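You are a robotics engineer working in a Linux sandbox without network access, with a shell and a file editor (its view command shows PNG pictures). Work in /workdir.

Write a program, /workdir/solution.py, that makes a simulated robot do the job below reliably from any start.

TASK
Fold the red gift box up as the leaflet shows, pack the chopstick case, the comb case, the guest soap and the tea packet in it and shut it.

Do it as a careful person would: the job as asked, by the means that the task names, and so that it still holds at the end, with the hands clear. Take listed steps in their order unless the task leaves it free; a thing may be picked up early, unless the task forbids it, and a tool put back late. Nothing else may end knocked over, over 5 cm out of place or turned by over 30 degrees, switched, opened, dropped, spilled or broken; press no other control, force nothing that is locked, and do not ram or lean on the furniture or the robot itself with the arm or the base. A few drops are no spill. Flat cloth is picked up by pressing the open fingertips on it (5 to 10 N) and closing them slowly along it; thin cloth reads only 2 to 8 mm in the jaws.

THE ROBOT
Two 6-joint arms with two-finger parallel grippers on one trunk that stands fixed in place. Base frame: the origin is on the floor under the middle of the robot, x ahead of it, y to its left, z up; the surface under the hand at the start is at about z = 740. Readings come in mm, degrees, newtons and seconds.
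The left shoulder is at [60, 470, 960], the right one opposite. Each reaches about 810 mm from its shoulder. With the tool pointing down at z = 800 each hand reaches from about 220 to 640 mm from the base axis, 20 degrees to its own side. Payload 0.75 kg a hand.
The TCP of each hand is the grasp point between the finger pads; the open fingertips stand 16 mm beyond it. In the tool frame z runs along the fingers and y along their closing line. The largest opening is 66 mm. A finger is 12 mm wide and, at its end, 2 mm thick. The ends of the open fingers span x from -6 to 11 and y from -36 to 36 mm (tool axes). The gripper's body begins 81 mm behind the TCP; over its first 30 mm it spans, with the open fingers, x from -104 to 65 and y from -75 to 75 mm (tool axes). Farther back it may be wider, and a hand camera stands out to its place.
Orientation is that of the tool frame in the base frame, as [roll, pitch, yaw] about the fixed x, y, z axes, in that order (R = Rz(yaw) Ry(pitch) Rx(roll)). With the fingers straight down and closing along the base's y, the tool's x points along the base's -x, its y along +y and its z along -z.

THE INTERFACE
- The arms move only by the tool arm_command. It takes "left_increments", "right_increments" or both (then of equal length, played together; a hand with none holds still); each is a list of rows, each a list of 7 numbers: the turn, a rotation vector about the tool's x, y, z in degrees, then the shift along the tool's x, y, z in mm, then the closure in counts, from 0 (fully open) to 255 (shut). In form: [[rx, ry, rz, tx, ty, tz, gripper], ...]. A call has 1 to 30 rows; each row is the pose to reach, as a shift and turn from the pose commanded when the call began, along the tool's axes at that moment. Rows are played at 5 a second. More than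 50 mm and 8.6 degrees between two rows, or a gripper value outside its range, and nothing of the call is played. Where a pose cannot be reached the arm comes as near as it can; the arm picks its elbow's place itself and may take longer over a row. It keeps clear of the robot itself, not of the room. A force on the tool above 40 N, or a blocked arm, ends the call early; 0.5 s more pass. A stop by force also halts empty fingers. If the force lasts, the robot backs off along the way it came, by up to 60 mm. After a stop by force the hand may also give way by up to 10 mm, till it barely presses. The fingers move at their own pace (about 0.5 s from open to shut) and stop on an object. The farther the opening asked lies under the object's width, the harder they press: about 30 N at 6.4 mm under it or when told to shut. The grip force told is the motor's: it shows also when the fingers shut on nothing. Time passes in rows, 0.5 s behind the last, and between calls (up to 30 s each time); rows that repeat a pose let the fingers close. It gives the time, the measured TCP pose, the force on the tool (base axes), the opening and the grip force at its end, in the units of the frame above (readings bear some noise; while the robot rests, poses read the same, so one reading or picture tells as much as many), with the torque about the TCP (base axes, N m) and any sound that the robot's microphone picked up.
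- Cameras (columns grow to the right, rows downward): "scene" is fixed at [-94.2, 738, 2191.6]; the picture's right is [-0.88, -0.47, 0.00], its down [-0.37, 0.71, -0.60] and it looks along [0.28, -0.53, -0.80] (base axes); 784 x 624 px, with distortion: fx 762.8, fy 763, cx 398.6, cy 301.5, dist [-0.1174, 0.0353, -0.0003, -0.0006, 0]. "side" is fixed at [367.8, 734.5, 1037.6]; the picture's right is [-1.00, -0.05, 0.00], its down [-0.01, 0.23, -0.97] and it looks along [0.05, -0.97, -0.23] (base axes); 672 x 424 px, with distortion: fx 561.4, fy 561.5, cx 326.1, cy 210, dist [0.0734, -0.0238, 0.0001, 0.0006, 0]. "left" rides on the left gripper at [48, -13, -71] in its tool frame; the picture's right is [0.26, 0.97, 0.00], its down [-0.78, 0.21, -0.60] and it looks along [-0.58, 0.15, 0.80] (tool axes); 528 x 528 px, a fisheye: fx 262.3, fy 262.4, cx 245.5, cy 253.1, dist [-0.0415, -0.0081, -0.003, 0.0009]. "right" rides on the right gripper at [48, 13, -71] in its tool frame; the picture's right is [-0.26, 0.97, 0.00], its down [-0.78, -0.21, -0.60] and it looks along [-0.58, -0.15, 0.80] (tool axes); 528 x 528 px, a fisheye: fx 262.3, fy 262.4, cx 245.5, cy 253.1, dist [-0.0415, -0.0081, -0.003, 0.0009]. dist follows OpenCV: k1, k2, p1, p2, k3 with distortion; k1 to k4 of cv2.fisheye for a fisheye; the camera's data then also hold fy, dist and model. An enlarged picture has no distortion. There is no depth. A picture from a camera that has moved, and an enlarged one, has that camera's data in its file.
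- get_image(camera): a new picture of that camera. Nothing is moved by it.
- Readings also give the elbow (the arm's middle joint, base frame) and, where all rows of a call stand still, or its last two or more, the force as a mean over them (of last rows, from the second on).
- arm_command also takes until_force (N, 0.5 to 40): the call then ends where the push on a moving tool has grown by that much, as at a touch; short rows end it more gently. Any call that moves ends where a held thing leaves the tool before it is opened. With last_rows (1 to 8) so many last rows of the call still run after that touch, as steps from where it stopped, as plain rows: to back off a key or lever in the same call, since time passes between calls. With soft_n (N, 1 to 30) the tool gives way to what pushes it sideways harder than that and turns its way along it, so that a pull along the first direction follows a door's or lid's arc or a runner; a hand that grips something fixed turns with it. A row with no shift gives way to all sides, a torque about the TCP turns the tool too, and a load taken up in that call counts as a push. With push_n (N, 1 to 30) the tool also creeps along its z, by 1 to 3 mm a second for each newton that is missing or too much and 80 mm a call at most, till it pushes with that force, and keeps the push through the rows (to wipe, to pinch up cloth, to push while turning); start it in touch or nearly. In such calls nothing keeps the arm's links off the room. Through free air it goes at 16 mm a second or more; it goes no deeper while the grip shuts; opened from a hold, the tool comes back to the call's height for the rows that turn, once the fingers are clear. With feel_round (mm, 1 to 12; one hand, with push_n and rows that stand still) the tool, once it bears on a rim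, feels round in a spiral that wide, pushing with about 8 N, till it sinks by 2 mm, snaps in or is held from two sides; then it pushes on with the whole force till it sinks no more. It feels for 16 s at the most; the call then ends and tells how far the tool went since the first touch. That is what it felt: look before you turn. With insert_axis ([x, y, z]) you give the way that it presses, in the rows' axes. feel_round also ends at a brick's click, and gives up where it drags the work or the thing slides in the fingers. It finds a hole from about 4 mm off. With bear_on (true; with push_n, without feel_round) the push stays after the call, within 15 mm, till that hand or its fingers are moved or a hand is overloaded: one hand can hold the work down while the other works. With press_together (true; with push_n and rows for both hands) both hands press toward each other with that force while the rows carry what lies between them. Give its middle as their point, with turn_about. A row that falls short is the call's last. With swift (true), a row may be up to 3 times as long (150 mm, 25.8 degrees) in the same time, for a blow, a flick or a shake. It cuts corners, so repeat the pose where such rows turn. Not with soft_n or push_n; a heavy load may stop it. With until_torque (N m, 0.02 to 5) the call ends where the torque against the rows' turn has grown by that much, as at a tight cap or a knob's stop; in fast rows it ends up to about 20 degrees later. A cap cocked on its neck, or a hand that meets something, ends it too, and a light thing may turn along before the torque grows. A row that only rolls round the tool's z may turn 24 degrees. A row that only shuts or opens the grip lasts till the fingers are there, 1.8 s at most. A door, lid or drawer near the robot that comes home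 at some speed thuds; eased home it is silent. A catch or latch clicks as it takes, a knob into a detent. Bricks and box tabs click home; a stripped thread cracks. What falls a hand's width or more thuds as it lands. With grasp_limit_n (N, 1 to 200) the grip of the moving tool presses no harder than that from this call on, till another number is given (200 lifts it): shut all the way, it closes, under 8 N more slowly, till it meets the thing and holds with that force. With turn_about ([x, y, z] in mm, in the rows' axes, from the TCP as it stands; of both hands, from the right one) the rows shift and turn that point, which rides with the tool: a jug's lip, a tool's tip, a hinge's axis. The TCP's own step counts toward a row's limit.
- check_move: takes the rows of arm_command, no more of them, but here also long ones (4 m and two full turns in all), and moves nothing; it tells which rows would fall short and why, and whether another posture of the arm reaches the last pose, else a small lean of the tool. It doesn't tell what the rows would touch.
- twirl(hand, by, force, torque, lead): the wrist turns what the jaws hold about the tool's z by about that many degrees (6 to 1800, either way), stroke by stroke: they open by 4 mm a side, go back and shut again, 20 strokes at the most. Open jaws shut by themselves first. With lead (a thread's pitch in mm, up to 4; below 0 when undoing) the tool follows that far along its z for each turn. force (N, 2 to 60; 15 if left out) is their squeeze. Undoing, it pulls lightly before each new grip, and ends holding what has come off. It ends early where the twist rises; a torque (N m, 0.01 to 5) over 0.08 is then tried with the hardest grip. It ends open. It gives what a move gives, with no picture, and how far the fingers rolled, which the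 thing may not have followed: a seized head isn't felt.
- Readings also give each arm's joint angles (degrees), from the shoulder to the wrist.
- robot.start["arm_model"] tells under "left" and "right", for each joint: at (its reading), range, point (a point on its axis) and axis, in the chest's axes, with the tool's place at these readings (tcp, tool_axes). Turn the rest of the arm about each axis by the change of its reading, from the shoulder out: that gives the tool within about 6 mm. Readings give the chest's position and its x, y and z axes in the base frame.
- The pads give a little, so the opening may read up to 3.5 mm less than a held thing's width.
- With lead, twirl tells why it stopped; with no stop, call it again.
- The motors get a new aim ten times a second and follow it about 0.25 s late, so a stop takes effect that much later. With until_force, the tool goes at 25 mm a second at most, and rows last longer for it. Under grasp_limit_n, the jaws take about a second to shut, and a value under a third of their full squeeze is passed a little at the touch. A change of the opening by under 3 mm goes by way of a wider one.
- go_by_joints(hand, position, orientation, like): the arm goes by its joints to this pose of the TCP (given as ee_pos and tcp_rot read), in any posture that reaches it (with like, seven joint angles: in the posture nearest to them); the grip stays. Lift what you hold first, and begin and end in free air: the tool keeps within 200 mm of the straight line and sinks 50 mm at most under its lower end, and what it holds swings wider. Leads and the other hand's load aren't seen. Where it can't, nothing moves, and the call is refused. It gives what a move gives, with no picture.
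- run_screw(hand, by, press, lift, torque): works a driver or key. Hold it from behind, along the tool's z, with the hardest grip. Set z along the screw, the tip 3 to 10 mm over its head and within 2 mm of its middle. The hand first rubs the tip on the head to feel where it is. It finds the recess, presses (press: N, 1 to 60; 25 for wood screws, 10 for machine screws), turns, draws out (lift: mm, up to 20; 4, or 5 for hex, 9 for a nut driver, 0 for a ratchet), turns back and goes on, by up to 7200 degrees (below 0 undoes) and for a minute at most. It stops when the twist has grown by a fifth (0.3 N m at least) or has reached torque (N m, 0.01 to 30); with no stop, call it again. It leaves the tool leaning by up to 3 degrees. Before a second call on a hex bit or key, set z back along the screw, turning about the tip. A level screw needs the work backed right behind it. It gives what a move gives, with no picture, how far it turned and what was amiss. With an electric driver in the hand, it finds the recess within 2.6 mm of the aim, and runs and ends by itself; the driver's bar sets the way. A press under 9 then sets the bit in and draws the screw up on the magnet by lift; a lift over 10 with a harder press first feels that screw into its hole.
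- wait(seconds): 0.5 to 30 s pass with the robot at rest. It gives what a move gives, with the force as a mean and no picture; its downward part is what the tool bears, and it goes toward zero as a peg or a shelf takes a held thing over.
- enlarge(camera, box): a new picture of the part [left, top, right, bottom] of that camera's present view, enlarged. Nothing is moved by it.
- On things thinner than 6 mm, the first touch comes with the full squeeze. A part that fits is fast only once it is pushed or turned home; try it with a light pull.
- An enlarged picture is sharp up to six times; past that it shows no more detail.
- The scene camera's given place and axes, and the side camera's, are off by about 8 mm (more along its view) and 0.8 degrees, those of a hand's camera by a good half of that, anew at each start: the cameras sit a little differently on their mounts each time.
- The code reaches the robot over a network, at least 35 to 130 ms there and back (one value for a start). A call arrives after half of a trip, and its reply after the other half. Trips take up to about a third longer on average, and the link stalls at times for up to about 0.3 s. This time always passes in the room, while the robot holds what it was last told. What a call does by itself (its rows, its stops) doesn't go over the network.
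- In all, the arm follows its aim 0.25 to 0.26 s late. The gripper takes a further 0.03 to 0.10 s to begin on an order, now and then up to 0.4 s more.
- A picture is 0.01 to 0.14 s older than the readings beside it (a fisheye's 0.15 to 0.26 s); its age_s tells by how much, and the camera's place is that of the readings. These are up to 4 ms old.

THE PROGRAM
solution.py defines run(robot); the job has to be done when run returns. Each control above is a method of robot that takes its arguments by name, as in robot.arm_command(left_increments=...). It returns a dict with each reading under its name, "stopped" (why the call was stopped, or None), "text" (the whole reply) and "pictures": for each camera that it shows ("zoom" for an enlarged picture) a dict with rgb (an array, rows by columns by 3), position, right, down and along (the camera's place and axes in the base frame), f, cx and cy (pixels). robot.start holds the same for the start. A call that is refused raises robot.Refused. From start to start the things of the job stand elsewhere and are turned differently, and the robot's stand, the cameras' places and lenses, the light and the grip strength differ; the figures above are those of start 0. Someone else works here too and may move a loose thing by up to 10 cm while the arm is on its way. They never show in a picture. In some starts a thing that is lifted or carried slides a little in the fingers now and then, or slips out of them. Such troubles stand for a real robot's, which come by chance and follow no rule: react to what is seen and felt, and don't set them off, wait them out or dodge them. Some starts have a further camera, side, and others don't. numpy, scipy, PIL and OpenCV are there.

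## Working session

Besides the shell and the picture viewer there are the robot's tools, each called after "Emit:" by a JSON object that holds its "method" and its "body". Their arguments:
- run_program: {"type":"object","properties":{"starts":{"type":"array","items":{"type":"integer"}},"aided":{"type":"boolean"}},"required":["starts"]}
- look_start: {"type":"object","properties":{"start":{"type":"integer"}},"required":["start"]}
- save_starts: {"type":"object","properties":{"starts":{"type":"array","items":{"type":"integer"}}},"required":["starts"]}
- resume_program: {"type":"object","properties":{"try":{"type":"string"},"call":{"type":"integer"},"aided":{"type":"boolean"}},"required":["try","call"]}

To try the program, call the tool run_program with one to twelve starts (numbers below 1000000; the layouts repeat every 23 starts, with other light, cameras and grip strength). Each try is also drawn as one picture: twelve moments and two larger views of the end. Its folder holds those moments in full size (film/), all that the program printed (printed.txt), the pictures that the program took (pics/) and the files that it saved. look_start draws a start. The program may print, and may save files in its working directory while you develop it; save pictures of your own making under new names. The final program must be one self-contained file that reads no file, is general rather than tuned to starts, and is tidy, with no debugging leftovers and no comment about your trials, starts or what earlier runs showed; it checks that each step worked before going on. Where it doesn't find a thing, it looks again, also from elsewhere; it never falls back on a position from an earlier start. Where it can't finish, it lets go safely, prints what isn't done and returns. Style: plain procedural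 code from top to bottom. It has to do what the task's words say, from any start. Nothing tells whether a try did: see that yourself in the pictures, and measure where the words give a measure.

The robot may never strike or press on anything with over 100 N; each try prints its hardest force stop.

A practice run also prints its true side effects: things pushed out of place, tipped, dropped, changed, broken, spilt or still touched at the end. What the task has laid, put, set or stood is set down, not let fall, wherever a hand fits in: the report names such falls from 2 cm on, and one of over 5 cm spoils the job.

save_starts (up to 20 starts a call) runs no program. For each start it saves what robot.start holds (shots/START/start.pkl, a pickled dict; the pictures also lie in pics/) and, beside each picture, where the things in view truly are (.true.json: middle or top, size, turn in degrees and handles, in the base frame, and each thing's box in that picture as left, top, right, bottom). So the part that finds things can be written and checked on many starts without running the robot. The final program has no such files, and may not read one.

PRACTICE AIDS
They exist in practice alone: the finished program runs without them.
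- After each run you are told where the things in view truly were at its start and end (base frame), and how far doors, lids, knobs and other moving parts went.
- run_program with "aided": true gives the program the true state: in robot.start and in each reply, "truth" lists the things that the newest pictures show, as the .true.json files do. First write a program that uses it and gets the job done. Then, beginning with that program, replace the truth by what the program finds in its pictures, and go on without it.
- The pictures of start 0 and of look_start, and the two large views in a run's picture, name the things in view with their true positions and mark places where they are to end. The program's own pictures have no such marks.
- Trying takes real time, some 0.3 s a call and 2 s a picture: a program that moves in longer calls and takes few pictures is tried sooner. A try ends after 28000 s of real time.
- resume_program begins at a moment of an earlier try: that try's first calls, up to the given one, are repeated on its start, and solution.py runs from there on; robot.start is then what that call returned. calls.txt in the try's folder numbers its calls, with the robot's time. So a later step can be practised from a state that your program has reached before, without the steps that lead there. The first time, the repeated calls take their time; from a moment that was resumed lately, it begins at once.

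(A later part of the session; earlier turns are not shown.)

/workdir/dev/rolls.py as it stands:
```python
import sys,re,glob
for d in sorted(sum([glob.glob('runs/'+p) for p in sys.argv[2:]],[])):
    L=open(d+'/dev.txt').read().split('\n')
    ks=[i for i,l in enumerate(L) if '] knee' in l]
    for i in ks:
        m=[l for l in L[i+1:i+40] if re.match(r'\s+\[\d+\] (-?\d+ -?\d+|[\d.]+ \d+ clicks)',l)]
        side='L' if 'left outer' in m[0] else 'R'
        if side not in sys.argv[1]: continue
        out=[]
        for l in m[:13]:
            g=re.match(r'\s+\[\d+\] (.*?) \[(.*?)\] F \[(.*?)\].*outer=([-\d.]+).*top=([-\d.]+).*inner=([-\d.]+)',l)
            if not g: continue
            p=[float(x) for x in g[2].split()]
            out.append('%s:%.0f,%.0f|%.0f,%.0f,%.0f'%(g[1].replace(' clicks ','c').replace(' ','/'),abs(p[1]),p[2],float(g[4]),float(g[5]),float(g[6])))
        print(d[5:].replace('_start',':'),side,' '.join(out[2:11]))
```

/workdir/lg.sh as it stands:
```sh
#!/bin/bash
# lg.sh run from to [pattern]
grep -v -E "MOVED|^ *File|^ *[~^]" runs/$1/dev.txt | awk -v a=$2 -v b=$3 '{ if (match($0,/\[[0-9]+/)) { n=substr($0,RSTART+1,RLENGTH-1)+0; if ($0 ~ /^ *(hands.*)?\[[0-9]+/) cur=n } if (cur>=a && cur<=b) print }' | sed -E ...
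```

```bash
cd /workdir && sed -i "s/side='L' if 'left outer' in m\[0\] else 'R'/side='L' if 'Louter' in m[0] else 'R'/" dev/rolls.py && python3 dev/rolls.py L '059*' '060*' '061*' '064*' | cut -c1-210; echo; python3 dev/rolls.py R '059*' '060*' '061*' '063*' '064*' | cut -c1-210
```

```text
059:24 L -43/29:117,43|35,71,9 -34/39:104,58|55,71,9 -23/47:95,63|66,71,9 -11/51:84,68|78,71,9 -1/52:74,69|90,71,9 -2/50:81,62|89,70,9 -1/38:78,51|92,75,10 -1/27:79,45|94,57,45 -1/17:84,40|92,18,106
059:29 L -43/29:116,42|36,13,67 -34/39:107,53|48,13,67 -23/47:96,62|62,13,67 -11/51:85,65|75,13,67 -1/52:74,66|87,13,67 -2/50:80,61|88,13,68 -1/38:80,48|88,16,84 -1/27:82,33|89,20,106 -1/17:86,19|89,23,125
059:33 L -43/29:117,42|34,66,10 -34/39:108,53|48,66,10 -23/47:97,61|62,66,10 -11/51:86,66|75,66,10 -1/52:75,67|86,66,10 -2/50:81,60|88,67,10 -1/38:80,49|88,80,13 -1/27:82,37|91,82,35 -1/17:87,20|90,89,59
059:35 L -43/29:117,42|34,68,9 -34/39:110,52|46,68,9 -23/47:98,61|62,68,9 -11/51:87,65|74,68,9 -1/52:76,67|86,68,9 -2/50:81,61|88,67,9 -1/38:81,48|87,80,14 -1/27:82,35|90,78,42 -1/17:87,19|90,90,59
059:39 L -43/29:115,43|37,10,70 -34/39:110,49|45,10,70 -23/47:97,60|61,10,70 -11/51:87,64|74,10,70 -1/52:77,66|85,10,70 -2/50:80,61|89,10,70 -1/38:81,48|86,13,88 -1/27:83,34|87,16,109 -1/17:88,19|90,19,130
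059:40 L -43/29:114,43|0,0,0 -34/39:107,51|0,0,0 -23/47:96,62|0,0,0 -11/51:85,67|0,0,0 -1/52:75,68|0,0,0 -2/50:80,63|0,0,0 -1/38:79,49|0,0,0 -1/27:82,33|0,0,0 -1/17:87,19|0,0,0
059:41 L -43/29:116,42|36,10,71 -34/39:109,51|47,10,71 -23/47:96,61|62,10,71 -11/51:86,64|74,10,71 -1/52:75,66|87,10,71 -2/50:80,61|89,10,71 -1/38:80,49|89,12,85 -1/27:82,34|90,15,107 -1/17:87,19|90,18,130
059:45 L -43/29:116,42|35,70,8 -34/39:106,54|50,70,8 -23/47:96,61|64,70,8 -11/51:85,66|76,70,8 -1/52:76,67|87,70,8 -2/50:80,61|89,70,8 -1/38:80,48|89,81,10 -1/27:82,35|91,88,29 -1/17:86,20|90,95,52
061:69 L -43/29:116,42|35,69,6 -34/39:108,52|48,69,6 -23/47:98,60|61,69,6 -11/51:88,64|73,69,6 -1/52:77,66|85,69,5 -2/50:81,61|88,70,6 -1/38:81,48|87,84,10 -1/27:82,34|90,87,32 -1/17:87,19|90,94,55
061:70 L -43/29:117,43|35,74,6 -34/39:107,54|50,74,6 -23/47:96,62|64,74,6 -11/51:85,66|76,74,6 -1/52:75,67|88,74,6 -2/50:82,61|88,73,6 -1/38:79,49|90,83,7 -1/27:82,36|91,90,26 -1/17:86,20|90,99,48
061:71 L -43/29:116,44|36,71,4 -34/39:108,54|49,71,4 -23/47:96,62|63,71,4 -11/51:86,66|76,70,4 -1/52:76,67|87,70,4 -2/50:81,60|89,70,6 -1/38:80,49|90,82,9 -1/27:83,36|91,89,28 -1/17:88,21|90,97,47
061:72 L -43/29:116,43|36,69,6 -34/39:109,52|46,69,6 -23/47:96,61|62,69,6 -11/51:86,66|75,69,6 -1/52:76,67|86,69,6 -2/50:80,60|88,69,6 -1/38:80,49|87,84,8 -1/27:81,35|91,85,32 -1/17:86,20|89,96,51
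061:74 L -43/29:116,42|35,75,5 -34/39:108,50|47,75,5 -23/47:95,61|64,74,5 -11/51:85,65|76,74,5 -1/52:76,66|87,74,5 -2/50:81,60|89,74,5 -1/38:80,48|90,85,6 -1/27:81,35|91,93,24 -1/17:87,19|90,102,45
061:75 L -43/29:116,43|35,72,6 -34/39:108,53|48,72,6 -23/47:97,61|62,72,6 -11/51:86,65|75,72,6 -1/52:75,67|88,72,6 -2/50:81,61|88,71,6 -1/38:80,48|88,84,10 -1/27:82,36|91,84,35 -1/17:86,20|90,89,58
061:76 L -43/29:117,40|33,68,6 -34/39:107,51|48,68,6 -23/47:96,61|63,68,6 -11/51:86,65|76,68,6 -1/52:75,68|87,68,6 -2/50:81,60|88,70,6 -1/38:80,49|89,82,9 -1/27:82,36|91,86,31 -1/17:87,21|91,92,55
061:78 L -43/29:116,42|36,74,4 -34/39:106,53|50,74,4 -23/47:96,59|63,73,4 -11/51:83,64|78,73,4 -1/52:74,66|88,73,4 -2/50:80,61|89,72,4 -1/38:78,49|91,81,8 -1/27:81,35|91,85,33 -1/17:87,19|90,86,63
061:80 L -43/29:116,41|33,73,6 -34/39:109,52|46,72,6 -23/47:95,63|63,72,6 -11/51:86,66|74,72,6 -1/52:75,67|86,72,6 -2/50:79,60|88,72,6 -1/38:79,49|88,84,7 -1/27:80,36|91,90,26 -1/17:85,21|90,98,48
064:81 L -43/29:117,44|36,72,6 -34/39:106,58|54,72,6 -22/45:94,65|68,72,6 -10/46:84,65|79,71,6 -1/47:76,66|88,71,6 -2/46:82,58|88,71,6 -1/37:81,48|88,86,7 -1/27:81,37|90,95,19 -1/17:87,20|90,101,48
064:82 L -43/29:117,42|35,68,7 -34/39:108,52|49,68,7 -22/45:96,60|63,68,7 -10/46:84,64|78,67,7 -1/47:78,65|86,60,6 -2/46:82,64|81,62,11 -1/37:84,56|75,77,13 -1/27:84,41|78,-7,120 -1/17:79,38|85,-5,120
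064:83 L -43/29:118,43|35,72,5 -34/39:109,53|48,72,5 -22/45:97,60|63,72,5 -10/46:86,65|78,72,5 -1/47:77,65|88,72,5 -2/46:83,58|88,72,5 -1/37:80,48|89,86,6 -1/27:83,34|91,96,22 -1/17:87,20|90,103,43
064:84 L -43/29:117,42|35,73,6 -34/39:107,54|50,73,6 -22/45:95,62|65,72,6 -10/46:84,66|79,72,6 -1/47:77,67|88,72,6 -2/46:82,59|87,72,6 -1/37:79,49|89,83,7 -1/27:82,36|91,92,23 -1/17:86,21|90,98,48
064:85 L -43/29:118,42|35,72,5 -34/39:111,51|45,72,5 -22/45:97,61|63,72,5 -10/46:85,66|78,72,5 -1/47:78,66|86,72,5 -2/46:82,62|89,71,5 -1/37:82,48|87,86,8 -1/27:83,36|91,89,29 -1/17:87,22|89,95,52
064:87 L -43/29:115,42|37,73,4 -34/39:110,49|45,73,4 -22/45:98,58|60,73,4 -10/46:87,62|74,71,4 -1/47:79,64|83,62,4 -2/46:80,64|82,60,8 -1/37:90,46|65,91,13 -1/27:84,40|76,-10,121 -1/17:79,37|84,-10,121
064:88 L -43/29:116,42|37,73,4 -34/39:109,51|48,73,4 -22/45:96,59|64,73,4 -10/46:86,64|77,71,4 -1/47:79,65|85,62,4 -2/46:80,64|84,61,8 -1/37:89,50|68,87,13 -1/27:84,40|77,-14,127 -1/17:80,37|84,-12,126
064:89 L -43/29:116,45|39,72,3 -34/39:107,54|52,72,3 -22/45:95,63|68,72,3 -10/46:86,66|79,72,4 -1/47:76,66|90,71,4 -2/46:81,60|91,70,4 -1/37:79,49|91,79,9 -1/27:82,37|91,86,30 -1/17:88,21|90,92,56
064:90 L -43/29:116,43|36,71,4 -34/39:111,50|45,71,4 -22/45:99,58|59,70,4 -10/46:89,62|72,70,4 -1/47:80,63|83,63,4 -2/46:82,62|79,66,6 -1/37:89,50|66,81,17 -1/27:83,45|76,-18,121 -1/17:76,42|85,-14,118
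064:91 L -43/29:118,43|35,74,5 -34/39:108,54|50,74,5 -22/45:95,62|66,73,5 -10/46:84,65|80,73,5 -1/47:78,65|87,73,5 -2/46:84,57|87,74,5 -1/37:80,47|89,86,7 -1/27:82,35|90,97,19 -1/17:90,19|90,102,50
064:96 L -43/29:117,42|36,71,5 -34/39:109,53|48,71,5 -22/45:96,62|64,71,5 -10/46:86,64|77,69,5 -1/47:78,65|85,60,5 -2/46:81,65|82,59,10 -1/37:87,51|69,82,15 -1/27:84,41|76,-15,126 -1/17:79,38|84,-14,126

059:33 R -43/29:117,42|32,68,10 -34/39:110,52|44,68,10 -23/47:97,61|59,68,10 -11/51:86,66|72,68,10 -1/52:76,67|84,68,10 -2/50:81,62|87,68,10 -1/38:80,48|86,85,11 -1/27:80,35|90,94,25 -1/17:85,20|90,95,53
059:35 R -43/29:116,41|33,70,9 -34/39:110,50|43,70,9 -23/47:97,61|60,70,9 -11/51:86,66|73,70,9 -1/52:76,67|84,70,9 -2/50:81,60|87,70,9 -1/38:82,48|84,85,11 -1/27:82,35|89,95,23 -1/17:86,21|90,100,46
059:45 R -43/29:115,42|34,69,10 -34/39:109,52|44,69,10 -23/47:97,62|59,69,10 -11/51:86,68|72,69,10 -1/52:76,69|84,69,10 -2/50:80,64|88,69,10 -1/38:82,50|83,85,12 -1/27:80,35|89,83,36 -1/17:85,21|90,98,48
061:69 R -43/29:118,41|30,72,5 -34/39:112,50|41,72,5 -23/47:98,62|59,72,5 -11/51:87,67|73,72,5 -1/52:77,69|84,72,5 -2/50:80,63|86,72,5 -1/38:81,50|84,89,6 -1/27:82,37|88,98,19 -1/17:86,22|89,98,47
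061:70 R -43/29:119,41|29,72,6 -34/39:111,50|41,72,6 -23/47:98,60|58,72,6 -11/51:86,66|72,72,6 -1/52:75,69|84,72,6 -2/50:81,62|85,72,6 -1/38:80,50|85,86,7 -1/27:81,36|88,98,20 -1/17:85,22|89,99,49
061:71 R -43/29:120,41|26,72,6 -34/39:114,49|37,72,6 -23/47:104,59|51,72,6 -11/51:87,69|70,72,6 -1/52:75,72|82,72,6 -2/50:78,69|88,72,6 -1/38:72,68|93,72,6 -1/27:67,63|100,72,6 -1/17:69,58|102,72,6
061:72 R -43/29:117,42|31,72,6 -34/39:110,52|44,72,6 -23/47:98,62|58,72,6 -11/51:85,67|74,72,6 -1/52:76,69|84,72,6 -2/50:80,64|87,72,6 -1/38:80,51|86,86,7 -1/27:81,37|90,99,18 -1/17:83,23|90,100,46
061:74 R -43/29:117,42|29,74,6 -34/39:111,52|41,74,6 -23/47:99,60|55,74,6 -11/51:87,66|69,74,6 -1/52:76,68|81,74,6 -2/50:80,62|85,74,6 -1/38:81,49|82,92,7 -1/27:81,34|88,95,26 -1/17:85,21|90,104,45
061:75 R -43/29:118,41|31,72,6 -34/39:110,50|44,72,6 -23/47:97,62|61,72,6 -11/51:86,67|74,72,6 -1/52:76,68|85,72,6 -2/50:81,61|87,71,6 -1/38:80,50|87,85,7 -1/27:81,37|90,94,22 -1/17:85,22|90,97,49
061:76 R -43/29:119,42|31,73,7 -34/39:112,50|42,73,7 -23/47:99,61|58,73,7 -11/51:87,66|73,73,7 -1/52:78,67|83,73,7 -2/50:81,62|87,72,7 -1/38:81,48|85,88,8 -1/27:81,35|90,96,22 -1/17:86,22|90,97,50
061:80 R -43/29:118,42|30,72,6 -34/39:110,53|44,72,6 -23/47:97,62|60,72,6 -11/51:87,66|72,72,6 -1/52:76,68|83,72,6 -2/50:81,62|86,72,6 -1/38:81,50|84,88,7 -1/27:81,36|89,97,20 -1/17:85,21|90,98,50
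064:81 R -43/29:117,43|5,104,8 -34/39:109,52|5,108,9 -22/45:101,58|6,109,9 -10/46:86,65|11,109,11 -1/47:78,65|9,109,11 -2/46:81,61|0,109,5 -1/37:80,48|0,109,5 -1/27:83,33|0,71,5 -1/17:88,19|0,71,5
064:81 R -43/29:118,42|7,102,7 -34/39:110,50|7,107,8 -22/45:99,57|10,114,9 -10/46:89,64|11,114,10 -1/47:79,65|8,114,10 -2/46:80,61|0,114,5 -1/37:82,48|0,74,5 -1/27:81,34|0,74,5 -1/17:88,19|0,74,5
064:81 R -43/29:117,42|6,103,7 -34/39:109,50|6,108,8 -22/45:97,60|10,108,9 -10/46:88,65|11,108,10 -1/47:78,66|8,108,10 -2/46:80,61|0,108,5 -1/37:81,47|0,75,5 -1/27:83,33|0,75,5 -1/17:89,19|0,75,5
064:83 R -43/29:119,43|31,73,6 -34/39:111,51|44,73,6 -22/45:97,59|60,73,6 -10/46:86,66|75,73,6 -1/47:77,67|85,73,6 -2/46:81,61|88,73,6 -1/37:80,49|88,86,7 -1/27:80,36|90,101,17 -1/17:85,22|90,103,44
064:84 R -43/29:119,42|30,72,7 -34/39:112,52|41,72,7 -22/45:100,63|55,72,7 -10/46:86,72|71,72,7 -1/47:76,74|82,72,7 -2/46:78,71|86,72,7 -1/37:71,69|91,72,7 -1/27:74,46|91,77,24 -1/17:76,46|91,32,80
064:85 R -43/29:119,41|31,74,6 -34/39:110,52|45,74,6 -22/45:96,61|61,74,5 -10/46:86,66|75,74,5 -1/47:78,67|84,74,5 -2/46:83,58|85,74,5 -1/37:80,48|86,89,6 -1/27:81,36|89,99,18 -1/17:86,22|89,100,48
064:89 R -43/29:121,42|29,72,5 -34/39:113,53|42,72,5 -22/45:101,64|57,72,5 -10/46:87,73|74,72,5 -1/47:75,76|86,72,5 -2/46:82,63|84,72,5 -1/37:80,50|83,89,6 -1/27:81,38|90,82,36 -1/17:84,22|90,98,46
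064:91 R -43/29:118,43|32,73,6 -34/39:111,51|43,73,6 -22/45:98,59|59,73,6 -10/46:87,65|74,73,6 -1/47:78,66|84,73,6 -2/46:83,59|85,73,6 -1/37:82,48|84,90,7 -1/27:82,36|88,99,18 -1/17:86,20|89,100,47
```

```bash
cd /workdir && grep -n CHECKPOINT runs/064_start81/dev.txt | tr '\n' ' '; ./lg.sh 064_start81 370 440 | head -70
```

```text
69:CHECKPOINT clear_the_way 89 85:CHECKPOINT place_blank 104 97:CHECKPOINT raise_right_flap 134 118:CHECKPOINT crease 166 133:CHECKPOINT raise_back 216 136:CHECKPOINT raise_front 229 142:CHECKPOINT fold_left_ears 242 152:CHECKPOINT raise_left_flap 296 172:CHECKPOINT lock_left_side 321 201:CHECKPOINT fold_right_ears 355 214:CHECKPOINT lock_right_side 389  [371] over [58.7 -87.7 41. ] F [-4.7 -12.5 6.6] Rbackear=82.0 [429, 47, 744.0] 3.0 2 gap 0.0
 [374] out [20.8 -176.9 88.2] F [7.5 5.2 -5.3] Rbackear=47.9 [412, 38] -2.0 0 gap 0.0
[378 652s] look right n597/680 [415. 44.4 -1.5] err [0.7 -0.7 0.1] front 86/86 back 88/88 Rbackear 88/?
 [382] over [-31.6 -68.8 17.1] F [-6.7 -9.1 2.9] Rfrontear=148.3 front=85.8 [412, 38] -3.0 0 gap 0.0
 [385] out [-32.2 -143.9 84.2] F [7.3 8.3 -4.7] Rfrontear=88.6 [413, 38] -2.0 0 gap 0.0
[389 685s] look right n607/685 [415.9 44.1 -1.3] err [0.5 -0.9 0.3] front 86/86 back 88/88 Rfrontear 89/89
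CHECKPOINT lock_right_side 389
 [392] -124 10 [-9.1 -193.3 16.1] F [2. 1.6 2.8] Router=0.0 Rtop=37.6 Rinner=4.8 [413, 37] -2.0 0 gap 65.8
 [393] -112 13 [-10.2 -182. 17.8] F [-7.1 -6.6 1.4] Router=0.0 Rtop=37.6 Rinner=4.8 [413, 37] -2.0 0 gap 65.8
 [394] -102 26 [-9.6 -173.6 29.2] F [0. -0.7 -5.9] Router=0.0 Rtop=37.6 Rinner=4.8 [413, 37] -2.0 0 gap 65.8
 [395] -85 41 [-8.4 -161.9 43.8] F [-0.5 -1.2 -5.6] Router=2.7 Rtop=46.1 Rinner=6.2 [413, 37] -2.0 0 gap 55.8
 [396] -72 49 [-7.4 -155.6 50.9] F [-4.2 -4.4 -3. ] Router=5.2 Rtop=54.7 Rinner=8.0 [414, 37] -2.0 0 gap 44.3
 [397] -57 51 [-7.5 -140.8 55.2] F [-6.1 -7.9 2.2] Router=5.3 Rtop=70.9 Rinner=11.3 [414, 37] -2.0 0 gap 40.2
 [398] -41 48 [-7.2 -125.3 55.3] F [-6. -7.8 2.5] Router=5.2 Rtop=88.3 Rinner=13.7 [414, 38] -1.0 0 gap 40.2
 [399] -31 34 [-7.9 -117.3 42.1] F [2. 1.2 3.5] Router=0.0 Rtop=114.9 Rinner=13.0 [414, 38] -2.0 0 gap 32.6
 [400] -27 26 [-7.3 -115.5 36.3] F [2.5 1. 5.3] Router=0.0 Rtop=124.9 Rinner=13.0 [415, 38] -1.0 0 gap 23.8
 [402] -34 38 [-8.4 -122.6 40.1] F [-1.1 -1.3 -5.3] Router=3.5 Rtop=110.7 Rinner=9.6 [414, 38] -1.0 0 gap 31.8
 [403] -56 43 [-7.6 -148.1 44.3] F [-7. -7.7 1.4] Router=1.6 Rtop=81.0 Rinner=6.7 [415, 38] -1.0 0 gap 20.0
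 [404] shut [-8.7 -158.5 43.3] F [7.9 9.1 -0.3] Router=1.2 Rtop=80.6 Rinner=5.5 [415, 38] -1.0 0 gap 0.8
[408 716s] knee | ([416, 39], -1, 0) Lbackear=90 Lfrontear=90 Linner=92 Louter=90 Ltop=89 Rbackear=48 Rfrontear=88 Rinner=5 Rtop=70
 [409] -70 12 [-8.3 -140.6 21.8] F [8.1 7.2 -6. ] Router=0.7 Rtop=70.3 Rinner=5.1 [415, 38] -1.0 0 gap 65.7
 [410] -55 13 [-7.9 -127.9 26.4] F [-6.4 -8.7 3.3] Router=0.1 Rtop=80.3 Rinner=5.3 [416, 38] -1.0 0 gap 65.9
 [411] -43 29 [-6.7 -117. 42.8] F [9. 8. -4.1] Router=5.3 Rtop=103.5 Rinner=7.9 [415, 39] -1.0 0 gap 66.0
 [412] -34 39 [-7.3 -108.6 51.5] F [0. -0.8 -5.8] Router=5.2 Rtop=107.7 Rinner=8.7 [415, 39] -1.0 0 gap 65.9
 [413] -22 45 [-3.4 -100.6 58.3] F [2.7 -3.2 -4.1] Router=5.6 Rtop=109.1 Rinner=9.0 [420, 44, 743.0] -2.0 1 gap 66.0
 [414] -10 46 [-5.5 -86.2 64.8] F [-5.9 -7.2 2.9] Router=11.1 Rinner=10.7 [418, 42] -1.0 0 gap 66.0
 [415] -1 47 [-5.8 -78.2 65.2] F [-6.4 -8.5 2.7] Router=8.7 Rinner=10.9 [417, 41] -1.0 0 gap 65.9
 [416] -2 46 [-5.9 -80.6 60.6] F [1.8 1.8 2.3] Router=0.0 Rinner=4.7 [415, 39] -1.0 0 gap 51.5
 [417] -1 37 [-7.8 -80.2 47.9] F [-7.2 -8.2 2. ] Router=0.0 Rinner=4.7 [415, 39] -1.0 0 gap 49.9
 [418] -1 27 [-7.4 -82.8 33.2] F [-7.6 -9. 2.3] Router=0.0 Rtop=70.6 Rinner=4.7 [415, 39] -1.0 0 gap 41.7
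 [419] -1 17 [-7.7 -88.1 18.8] F [-7.8 -11.2 2. ] Router=0.1 Rtop=70.6 Rinner=4.7 [415, 39] -1.0 0 gap 29.8
 [420] -1 10 [-7.7 -90.3 11.4] F [-8.5 -11.1 1.6] Router=0.1 Rtop=70.6 Rinner=4.7 [415, 38] -1.0 0 gap 23.7
 [421] 5 19 clicks 0 [-8.1 -99.8 15.9] F [9.1 13.2 -4.5] Router=0.1 Rtop=70.6 Rinner=4.7 [415, 38] -1.0 0 gap 5.6
 [422] 5 10 clicks 0 [-10.5 -103.6 1.8] F [1.5 3.1 4.2] Router=0.1 Rtop=70.6 Rinner=4.7 [415, 38] -1.0 0 gap 5.6
 [424] 3.5 19 clicks 0 [-7.6 -100.6 16.3] F [9.1 12.1 -4.6] Router=0.1 Rtop=70.6 Rinner=4.6 [415, 38] -1.0 0 gap 4.3
 [425] 3.5 10 clicks 0 [-10. -104.8 1.1] F [-2. -2.4 5.1] Router=0.1 Rtop=70.6 Rinner=4.6 [415, 38] -1.0 0 gap 4.3
 [427] 5.5 19 clicks 0 [-8.5 -99.9 15.9] F [9.7 12.6 -4.2] Router=0.2 Rtop=70.5 Rinner=4.6 [416, 39] -1.0 0 gap 5.8
 [428] 5.5 10 clicks 0 [-10.6 -105.3 0.9] F [-3.2 -5.7 3.8] Router=0.2 Rtop=70.5 Rinner=4.6 [416, 39] -1.0 0 gap 5.9
 [430] 0 19 clicks 0 [-9.7 -99.9 15.8] F [8.9 14.4 -0.3] Router=0.2 Rtop=70.4 Rinner=4.6 [414, 36, 742.0] 0.0 0 gap 1.0
 [431] 0 10 clicks 0 [-7.9 -100.8 9.8] F [0.7 1.9 13.3] Router=0.3 Rtop=70.4 Rinner=4.6 [414, 36] 0.0 0 gap 1.0
NOT DONE lock right
 TRAVEL 434 roll right [16.1 -259.7 235. ] lack 6 30
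[439 767s] look right n661/826 [417.4 42.6 -0.1] err [-0. -1.5 0.5] Router -1/? Rtop 66/? Rinner 13/?
```

```bash
cd /workdir && grep -h "\] knee" runs/064*/dev.txt | sed -E 's/\.0,/,/g' | cut -c1-220
```

```text
[340 582s] knee | ([371, -107, 741.0], 0, 0) back=85? front=86 Lbackear=90 Lfrontear=84 Linner=6 Louter=19 Ltop=72 Rinner=5? Rtop=38
[408 716s] knee | ([416, 39, 741.0], -1, 0) back=88? front=86? Lbackear=90 Lfrontear=90 Linner=92 Louter=90 Ltop=89 Rbackear=48 Rfrontear=88 Rinner=5 Rtop=70 Rwing=16?
[458 798s] knee | ([415, 37, 742.0], -1, 0) back=86? front=91? Lbackear=90 Lfrontear=90 Linner=90 Louter=90 Ltop=91 Rbackear=48 Rfrontear=88 Rinner=5 Rtop=74 Rwing=16?
[508 881s] knee | ([415, 37, 742.0], -1, 0) back=86? front=91? Lbackear=90 Lfrontear=90 Linner=87 Louter=90 Ltop=93 Rbackear=48 Rfrontear=88 Rinner=5 Rtop=75 Rwing=15?
[343 608s] knee | ([375, -94, 741.0], 0, 0) back=85? front=85 Lbackear=88 Lfrontear=87 Linner=7 Louter=20 Ltop=68 lid=2? Rinner=5? Rtop=39
[330 620s] knee | ([378, -93, 741.0], -2, 0) back=85? front=87 Lbackear=89 Lfrontear=88 Linner=5 Louter=18 Ltop=72 Rinner=6? Rtop=36
[398 755s] knee | ([415, 50, 741.0], 0, 0) back=85? front=86? Lbackear=90 Lfrontear=90 Linner=91 Louter=90 Ltop=90 Rbackear=87 Rfrontear=89 Rinner=6 Router=16 Rtop=74
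[357 628s] knee | ([375, -93, 741.0], -1, 0) back=86? front=86 Lbackear=91 Lfrontear=87 Linner=6 Louter=19 Ltop=73 lid=2? Rinner=6? Rtop=36
[427 758s] knee | ([414, 42, 742.0], -2, 0) back=86? front=86? Lbackear=90 Lfrontear=90 Linner=89 Louter=90 Ltop=91 Rbackear=89 Rfrontear=89 Rinner=7 Router=13 Rtop=72
[342 591s] knee | ([379, -97, 741.0], 1, 0) back=84? front=85 Lbackear=89 Lfrontear=88 Linner=5 Louter=18 Ltop=72 lid=3? Rinner=5? Rtop=38
[410 721s] knee | ([416, 47, 741.0], 0, 0) back=86? front=85? Lbackear=90 Lfrontear=90 Linner=90 Louter=90 Ltop=90 lid=2? Rbackear=89 Rfrontear=88 Rinner=6 Router=14 Rtop=74
[341 577s] knee | ([378, -94, 741.0], 0, 0) back=86? front=85 Lbackear=88 Lfrontear=88 Linner=4 Louter=19 Ltop=73 lid=2? Rinner=5? Rtop=38
[361 651s] knee | ([365, -98, 741.0], -3, 0) back=85? front=87 Lbackear=89 Lfrontear=87 Linner=4 Louter=19 Ltop=73 Rinner=6? Rtop=38
[402 734s] knee | ([377, -98, 741.0], 2, 0) back=85? front=84 Lbackear=90 Lfrontear=85 Linner=3 Louter=20 Ltop=73 Rinner=5? Rtop=39
[470 868s] knee | ([414, 41, 741.0], -1, 0) back=86? front=84? Lbackear=90 Lfrontear=90 Linner=91 Louter=90 Ltop=89 Rbackear=88 Rfrontear=88 Rinner=5 Router=15 Rtop=72
[340 575s] knee | ([379, -105, 741.0], -3, 0) back=84? front=85 Lbackear=75 Lfrontear=86 Linner=4 Louter=18 Ltop=71 Lwing=6 lid=2? Rinner=5? Rtop=36
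[340 585s] knee | ([377, -100, 741.0], -2, 0) back=86? front=86 Lbackear=90 Lfrontear=89 Linner=5 Louter=18 Ltop=74 Rinner=6? Rtop=38
[408 715s] knee | ([422, 43, 741.0], -1, 0) back=86? front=86? Lbackear=90 Lfrontear=90 Linner=90 Louter=90 Ltop=90 Rbackear=86 Rfrontear=87 Rinner=6 Router=15 Rtop=73
[357 616s] knee | ([372, -97, 741.0], 1, 0) back=86? front=86 Lbackear=88 Lfrontear=86 Linner=5 Louter=19 Ltop=71 Rinner=6? Rtop=38
```

```bash
cd /workdir && cat dev/p1.py; cat dev/vd.py; cat dev/q8.py; ./lg.sh 064_start81 355 378; ./lg.sh 064_start90 242 300
```

```text
import sys,glob,pickle,time,cv2,numpy as np
sys.path.insert(0,'/workdir/dev'); import lib; from lib import *
np.set_printoptions(precision=1,suppress=True,linewidth=200)
def load(f):
    d=pickle.load(open(f,'rb'))
    for p in d['pics']: p['rgb']=cv2.imdecode(p['rgb'],1)
    return d
def tbox(d):
    b=d['truth']['red gift box']; return dict(x=b['centre'][0],y=b['centre'][1],yaw=b['yaw']+90)
def overlay(p,box,pose):
    im=np.ascontiguousarray((255*(p['rgb']/255.)**0.7).astype(np.uint8)[:,:,::-1]); R,t=rim_frames(box)
    px=np.int32(np.clip(project(p,np.einsum('nij,nj->ni',R,RIM_CORNER)+t,pose),-2000,2000)*16)
    for ring in np.split(px,np.flatnonzero(np.diff(RIM_PANEL))+1): cv2.polylines(im,[ring],True,(255,255,0),1,cv2.LINE_AA,4)
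    return im
if __name__=='__main__':
  rng=np.random.default_rng(0)
  for r in sys.argv[1:]:
    fs=sorted(glob.glob('/workdir/runs/%s/dump_*.pkl'%r)); d=load(fs[0]); BOX.update(dict.fromkeys(BOX,0.),**tbox(d))
    z=d['pics'][0]; t0=time.process_time()
    x,C,n=match([z],{},[vec(10,10,10,.8,.8,.8)]); err=x[len(BOX):]; print(r,'scene',err,np.sqrt(np.diag(C))[len(BOX):],n,'%.2fs'%(time.process_time()-t0))
    for f in fs[1:]:
        d=load(f)
        if d['label']!='look': continue
        z=d['pics'][0]; z['pose']=corrected(z['pose'],err); T=tbox(d)
        BOX.update({k:v for k,v in d['BOX'].items() if k in BOX}); BOX.update(x=T['x']+rng.normal()*5,y=T['y']+rng.normal()*5,yaw=T['yaw']+rng.normal()*2)
        sp=dict.fromkeys(CREASES,3); sp.update(x=8,y=8,yaw=3.5,front=8,back=8); t0=time.process_time()
        x,C,n=match([z],sp,[np.full(6,1e-3)]); b=dict(zip(BOX,x)); sd=dict(zip(BOX,np.sqrt(np.diag(C))))
        print('  %d %-16s n%3d'%(d['n'],d['mark'],n),vec(*[b[k]-T[k] for k in T]),' '.join('%s %.0f/%.0f'%(k.replace('left ','L').replace('right ','R'),b[k],d['truth'][k]['now']) for k in CREASES if k in d['truth'] and d['truth'][k]['n']>=d['n']-1 and abs(b[k]-d['truth'][k]['now'])>2.5),'%.2fs'%(time.process_time()-t0))
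"""vd.py run:call:index ... -> pics/v.png"""
import cv2,numpy as np,pickle,glob,sys
ims=[]; H=int(sys.argv[1])
for a in sys.argv[2:]:
    r,n,i=a.split(':'); fs=sorted(glob.glob('/workdir/runs/*%s/dump_*.pkl'%r)); fs=[f for f in fs if f.split('/')[3]==fs[-1].split('/')[3]]
    f=min(fs,key=lambda f:abs(int(f[-8:-4])-int(n))); d=pickle.load(open(f,'rb'))
    im=cv2.imdecode(d['pics'][int(i)]['rgb'],1)[:,:,::-1]; im=cv2.resize((255*(im/255.)**0.7).astype(np.uint8),(int(H*im.shape[1]/im.shape[0]),H),interpolation=cv2.INTER_AREA)
    cv2.putText(im,'%s %s'%(r,f[-8:-4]),(5,20),0,.6,(0,255,255),2); ims.append(im)
rows=[[]]
for im in ims:
    if sum(i.shape[1] for i in rows[-1])+im.shape[1]>1700: rows.append([])
    rows[-1].append(im)
rows=[np.hstack(r) for r in rows]; W=max(r.shape[1] for r in rows)
cv2.imwrite('/workdir/pics/v.png',np.vstack([np.pad(r,((0,0),(0,W-r.shape[1]),(0,0))) for r in rows]))
import sys; sys.path.insert(0,'/workdir/dev'); from p1 import *
for r in (70,72,74,76,80):
  fs=sorted(glob.glob('runs/061_start%d/dump_*.pkl'%r)); ds=[d for d in map(load,fs[-4:]) if d['label']=='look'][-2:]
  T=ds[0]['truth']; print(r,{k:T[k]['now'] for k in ('front','back','lid','tuck')},dict(zip(BOX,ds[0]['before']))['front'],dict(zip(BOX,ds[0]['before']))['lid'])
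  for loose in (('back','lid'),('front','back','lid')):
    BOX.update(zip(BOX,ds[0]['before'])); out=[]
    for d in ds:
        locate(d['pics'],loose); out.append(vec(BOX['front'],BOX['back'],BOX['lid']))
    print('   ',*out)
  BOX.update(zip(BOX,ds[0]['x']))
  for d in ds:
    print('   cov',[round(covered(d['pics'],np.r_[list(dict(zip(BOX,d['x']),lid=l).values()),d['x'][len(BOX):]])) for l in (65,70,75,80,85,90,95)])
[362 621s] look right n631/711 [373.2 -99. 1.3] err [1.8 0. -0.1] back 86/85
[368 628s] look right n613/670 [415.9 40.5 -1. ] err [0.6 -0.5 -0.4] back 86/85
 [371] over [58.7 -87.7 41. ] F [-4.7 -12.5 6.6] Rbackear=82.0 [429, 47, 744.0] 3.0 2 gap 0.0
 [374] out [20.8 -176.9 88.2] F [7.5 5.2 -5.3] Rbackear=47.9 [412, 38] -2.0 0 gap 0.0
[378 652s] look right n597/680 [415. 44.4 -1.5] err [0.7 -0.7 0.1] front 86/86 back 88/88 Rbackear 88/?
[242 412s] look right n620/719 [376.6 -97. 1.8] err [2.5 -1. 0.1] front 85/85 back 86/85
CHECKPOINT fold_left_ears 242
[254 432s] look left n601/646 [376.7 -96.5 1.7] err [2.7 -0.5 0.1] front 84/83 back 86/85
 [257] over [28.6 68.4 15.4] F [-6.1 6.5 4.9] Lbackear=125.0 back=84.3 [380, -106] -3.0 0 gap 0.0
 [260] out [19.4 181.1 66.2] F [6.5 -4.8 -6.2] Lbackear=74.6 [380, -106] -3.0 0 gap 0.0
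[264 456s] look left n550/606 [384.8 -101.2 -2.8] err [2.7 -0.2 0.6] front 82/82 back 81/81 Lbackear 88/75
[272 466s] look left n654/745 [384.6 -100.6 -2.9] err [2.6 -0.6 0.5] front 83/82 back 80/84 Lbackear 88/75
 [276] over [-31.8 68.9 17.4] F [-7.8 9.2 2.8] Lfrontear=142.6 front=76.2 [380, -105] -3.0 0 gap 0.1
 [279] out [-30.2 145.2 87.4] F [6. -8.9 -4. ] Lfrontear=85.8 front=76.2 [380, -105] -3.0 0 gap 0.1
[283 499s] look left n706/794 [384.5 -100.6 -2.8] err [2.4 -0.5 0.6] front 77/76 back 80/84 Lfrontear 88/86
[296 515s] look left n714/816 [384.3 -100.7 -2.8] err [2.3 -0.7 0.6] front 85/85 back 80/84
CHECKPOINT raise_left_flap 296
 [299] -125 -2 [-4.6 195.7 -0.8] F [-6.3 7.1 3.1] Louter=0.1 Ltop=-1.1 Linner=1.0 [380, -105] -3.0 0 gap 66.1
 [300] -115 -1 [-6.7 187.2 -0.6] F [-5.3 7.9 6.1] Louter=0.1 Ltop=-1.1 Linner=1.0 [380, -105] -3.0 0 gap 66.1
```

```bash
cd /workdir && python3 dev/vd.py 600 064_start81:378:0 064_start81:378:1 064_start90:264:0 064_start90:264:1 && grep -h -E "\] over.*backear" runs/06[014]*/dev.txt | sed -E 's/\.0,/,/g; s/ +/ /g' | cut -c1-130 | sort -k9,9 | awk '{print}' | head -70
```

```text
 [373] over [ 35.8 -65.1 39.5] F [-4.6 -4. 3.7] Rbackear=149.8 back=85.6 [415, 43, 741.0] 0.0 0 gap 0.1
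 [368] over [ 33.3 -67.7 40.9] F [-6. -4.8 3.6] Rbackear=147.3 back=85.3 [415, 33, 741.0] -1.0 0 gap 0.0
 [379] over [ 33.5 -66.9 39.6] F [-4.9 -5.3 4.7] Rbackear=147.0 back=85.3 [419, 41, 741.0] -1.0 0 gap 0.1
 [364] over [ 32.4 -66.8 39.9] F [-5.7 -5.6 4. ] Rbackear=144.2 back=85.0 [414, 46, 741.0] -1.0 0 gap 0.0
 [371] over [ 34.1 -67.1 38.7] F [-5. -5.6 3.7] Rbackear=144.1 back=85.6 [421, 39, 741.0] -1.0 0 gap 0.0
 [361] over [ 34.5 -66. 41.3] F [-4.8 -5.7 4.4] Rbackear=145.2 back=85.4 [413, 48, 741.0] 0.0 0 gap 0.0
 [389] over [ 34.6 -67.7 40.9] F [-7.1 -5.7 4. ] Rbackear=145.4 back=85.5 [417, 42, 741.0] -1.0 0 gap 0.1
 [387] over [ 35.5 -66.8 41.1] F [-6.6 -5.8 3.9] Rbackear=150.3 back=85.4 [419, 41, 741.0] 0.0 0 gap 0.0
 [378] over [ 33.1 -67.4 36.2] F [-5. -5.9 5.1] Rbackear=147.7 back=86.1 [412, 41, 741.0] -1.0 0 gap 0.0
 [375] over [ 35. -66.5 40.6] F [-6.7 -6.3 4.2] Rbackear=147.4 back=85.0 [419, 40, 741.0] -1.0 0 gap 0.1
 [390] over [ 33. -66.5 39.4] F [-7.2 -6.3 2.8] Rbackear=148.2 back=86.1 [413, 37, 741.0] -1.0 0 gap 0.1
 [433] over [ 33.7 -65.3 40.9] F [-6.4 -6.3 3.5] Rbackear=146.3 back=85.6 [414, 38, 741.0] -1.0 0 gap 0.0
 [354] over [ 33.3 -66. 39.6] F [-7.4 -6.7 4.2] Rbackear=149.4 back=85.6 [413, 41, 741.0] -1.0 0 gap 0.1
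 [245] over [32.7 65.3 16.9] F [-5.6 7.2 3.7] Lbackear=150.2 back=77.8 [373, -100, 741.0] 0.0 0 gap 0.1
 [257] over [31.8 65.9 17.5] F [-5.6 5.9 3.9] Lbackear=148.7 back=77.8 [369, -104, 741.0] -1.0 0 gap 0.3
 [280] over [31.1 68.3 16.7] F [-6.5 7.3 4. ] Lbackear=144.6 back=77.9 [373, -98, 741.0] -1.0 0 gap 0.0
 [257] over [32.2 65.4 17.4] F [-5.3 6.5 4.1] Lbackear=148.8 back=77.5 [370, -107, 741.0] 1.0 0 gap 0.0
 [258] over [30. 67. 16.6] F [-5.6 5.5 4.1] Lbackear=145.1 back=79.3 [377, -95, 741.0] 0.0 0 gap 0.0
 [266] over [31.9 65.6 17.4] F [-6.6 7. 4.2] Lbackear=147.7 back=77.9 [377, -103, 741.0] 1.0 0 gap 0.0
 [278] over [31.2 67. 16.3] F [-5.8 6.2 4.2] Lbackear=147.3 back=78.6 [363, -99, 741.0] -2.0 0 gap 0.0
 [259] over [31.6 67.7 17.1] F [-5.6 7.1 4.4] Lbackear=146.1 back=78.7 [379, -96, 741.0] 1.0 0 gap 0.1
 [274] over [33.6 64.3 17.5] F [-7.1 6.7 4.5] Lbackear=151.0 back=77.9 [374, -95, 741.0] -1.0 0 gap 0.0
 [260] over [31.6 66.7 17.6] F [-5.5 5.4 4.6] Lbackear=146.4 back=78.3 [374, -95, 741.0] 0.0 0 gap 0.0
 [267] over [31.3 65.4 15.9] F [-5.7 6.8 4.7] Lbackear=148.2 back=79.0 [371, -93, 741.0] -1.0 0 gap 0.0
 [274] over [31.1 66.1 16.9] F [-4.5 6.7 4.8] Lbackear=146.7 back=78.7 [372, -98, 741.0] 1.0 0 gap 0.0
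 [257] over [28.6 68.4 15.4] F [-6.1 6.5 4.9] Lbackear=125.0 back=84.3 [380, -106, 741.0] -3.0 0 gap 0.0
 [270] over [33.1 65. 16.5] F [-6.1 5.8 4.9] Lbackear=150.5 back=77.8 [382, -93, 741.0] -1.0 0 gap 0.0
 [319] over [33.4 66. 17.5] F [-4.4 6.2 4.9] Lbackear=150.1 back=78.1 [375, -99, 741.0] 2.0 0 gap 0.0
 [257] over [32. 67.3 15.9] F [-6.8 7.1 5.1] Lbackear=147.9 back=78.1 [377, -100, 741.0] -2.0 0 gap 0.4
 [255] over [33.4 66.6 16.2] F [-4.8 6.1 5.4] Lbackear=148.2 back=79.4 [371, -94, 741.0] 1.0 0 gap 0.0
 [253] over [32. 65.5 15.6] F [-5.9 6.9 5.6] Lbackear=149.2 back=78.5 [374, -102, 741.0] 1.0 0 gap 0.4
 [247] over [32.5 67.8 15. ] F [-7.4 5.8 4.3] Lbackear=147.2 back=78.4 [378, -94, 741.0] -2.0 0 gap 0.0
 [278] over [31.7 66.9 17. ] F [-4.7 6.5 3.6] Lbackear=147.0 back=76.6 [382, -94, 741.0] 0.0 0 gap 0.0
 [371] over [ 58.7 -87.7 41. ] F [ -4.7 -12.5 6.6] Rbackear=82.0 back=85.3? [429, 47, 744.0] 3.0 2 gap 0.0
```

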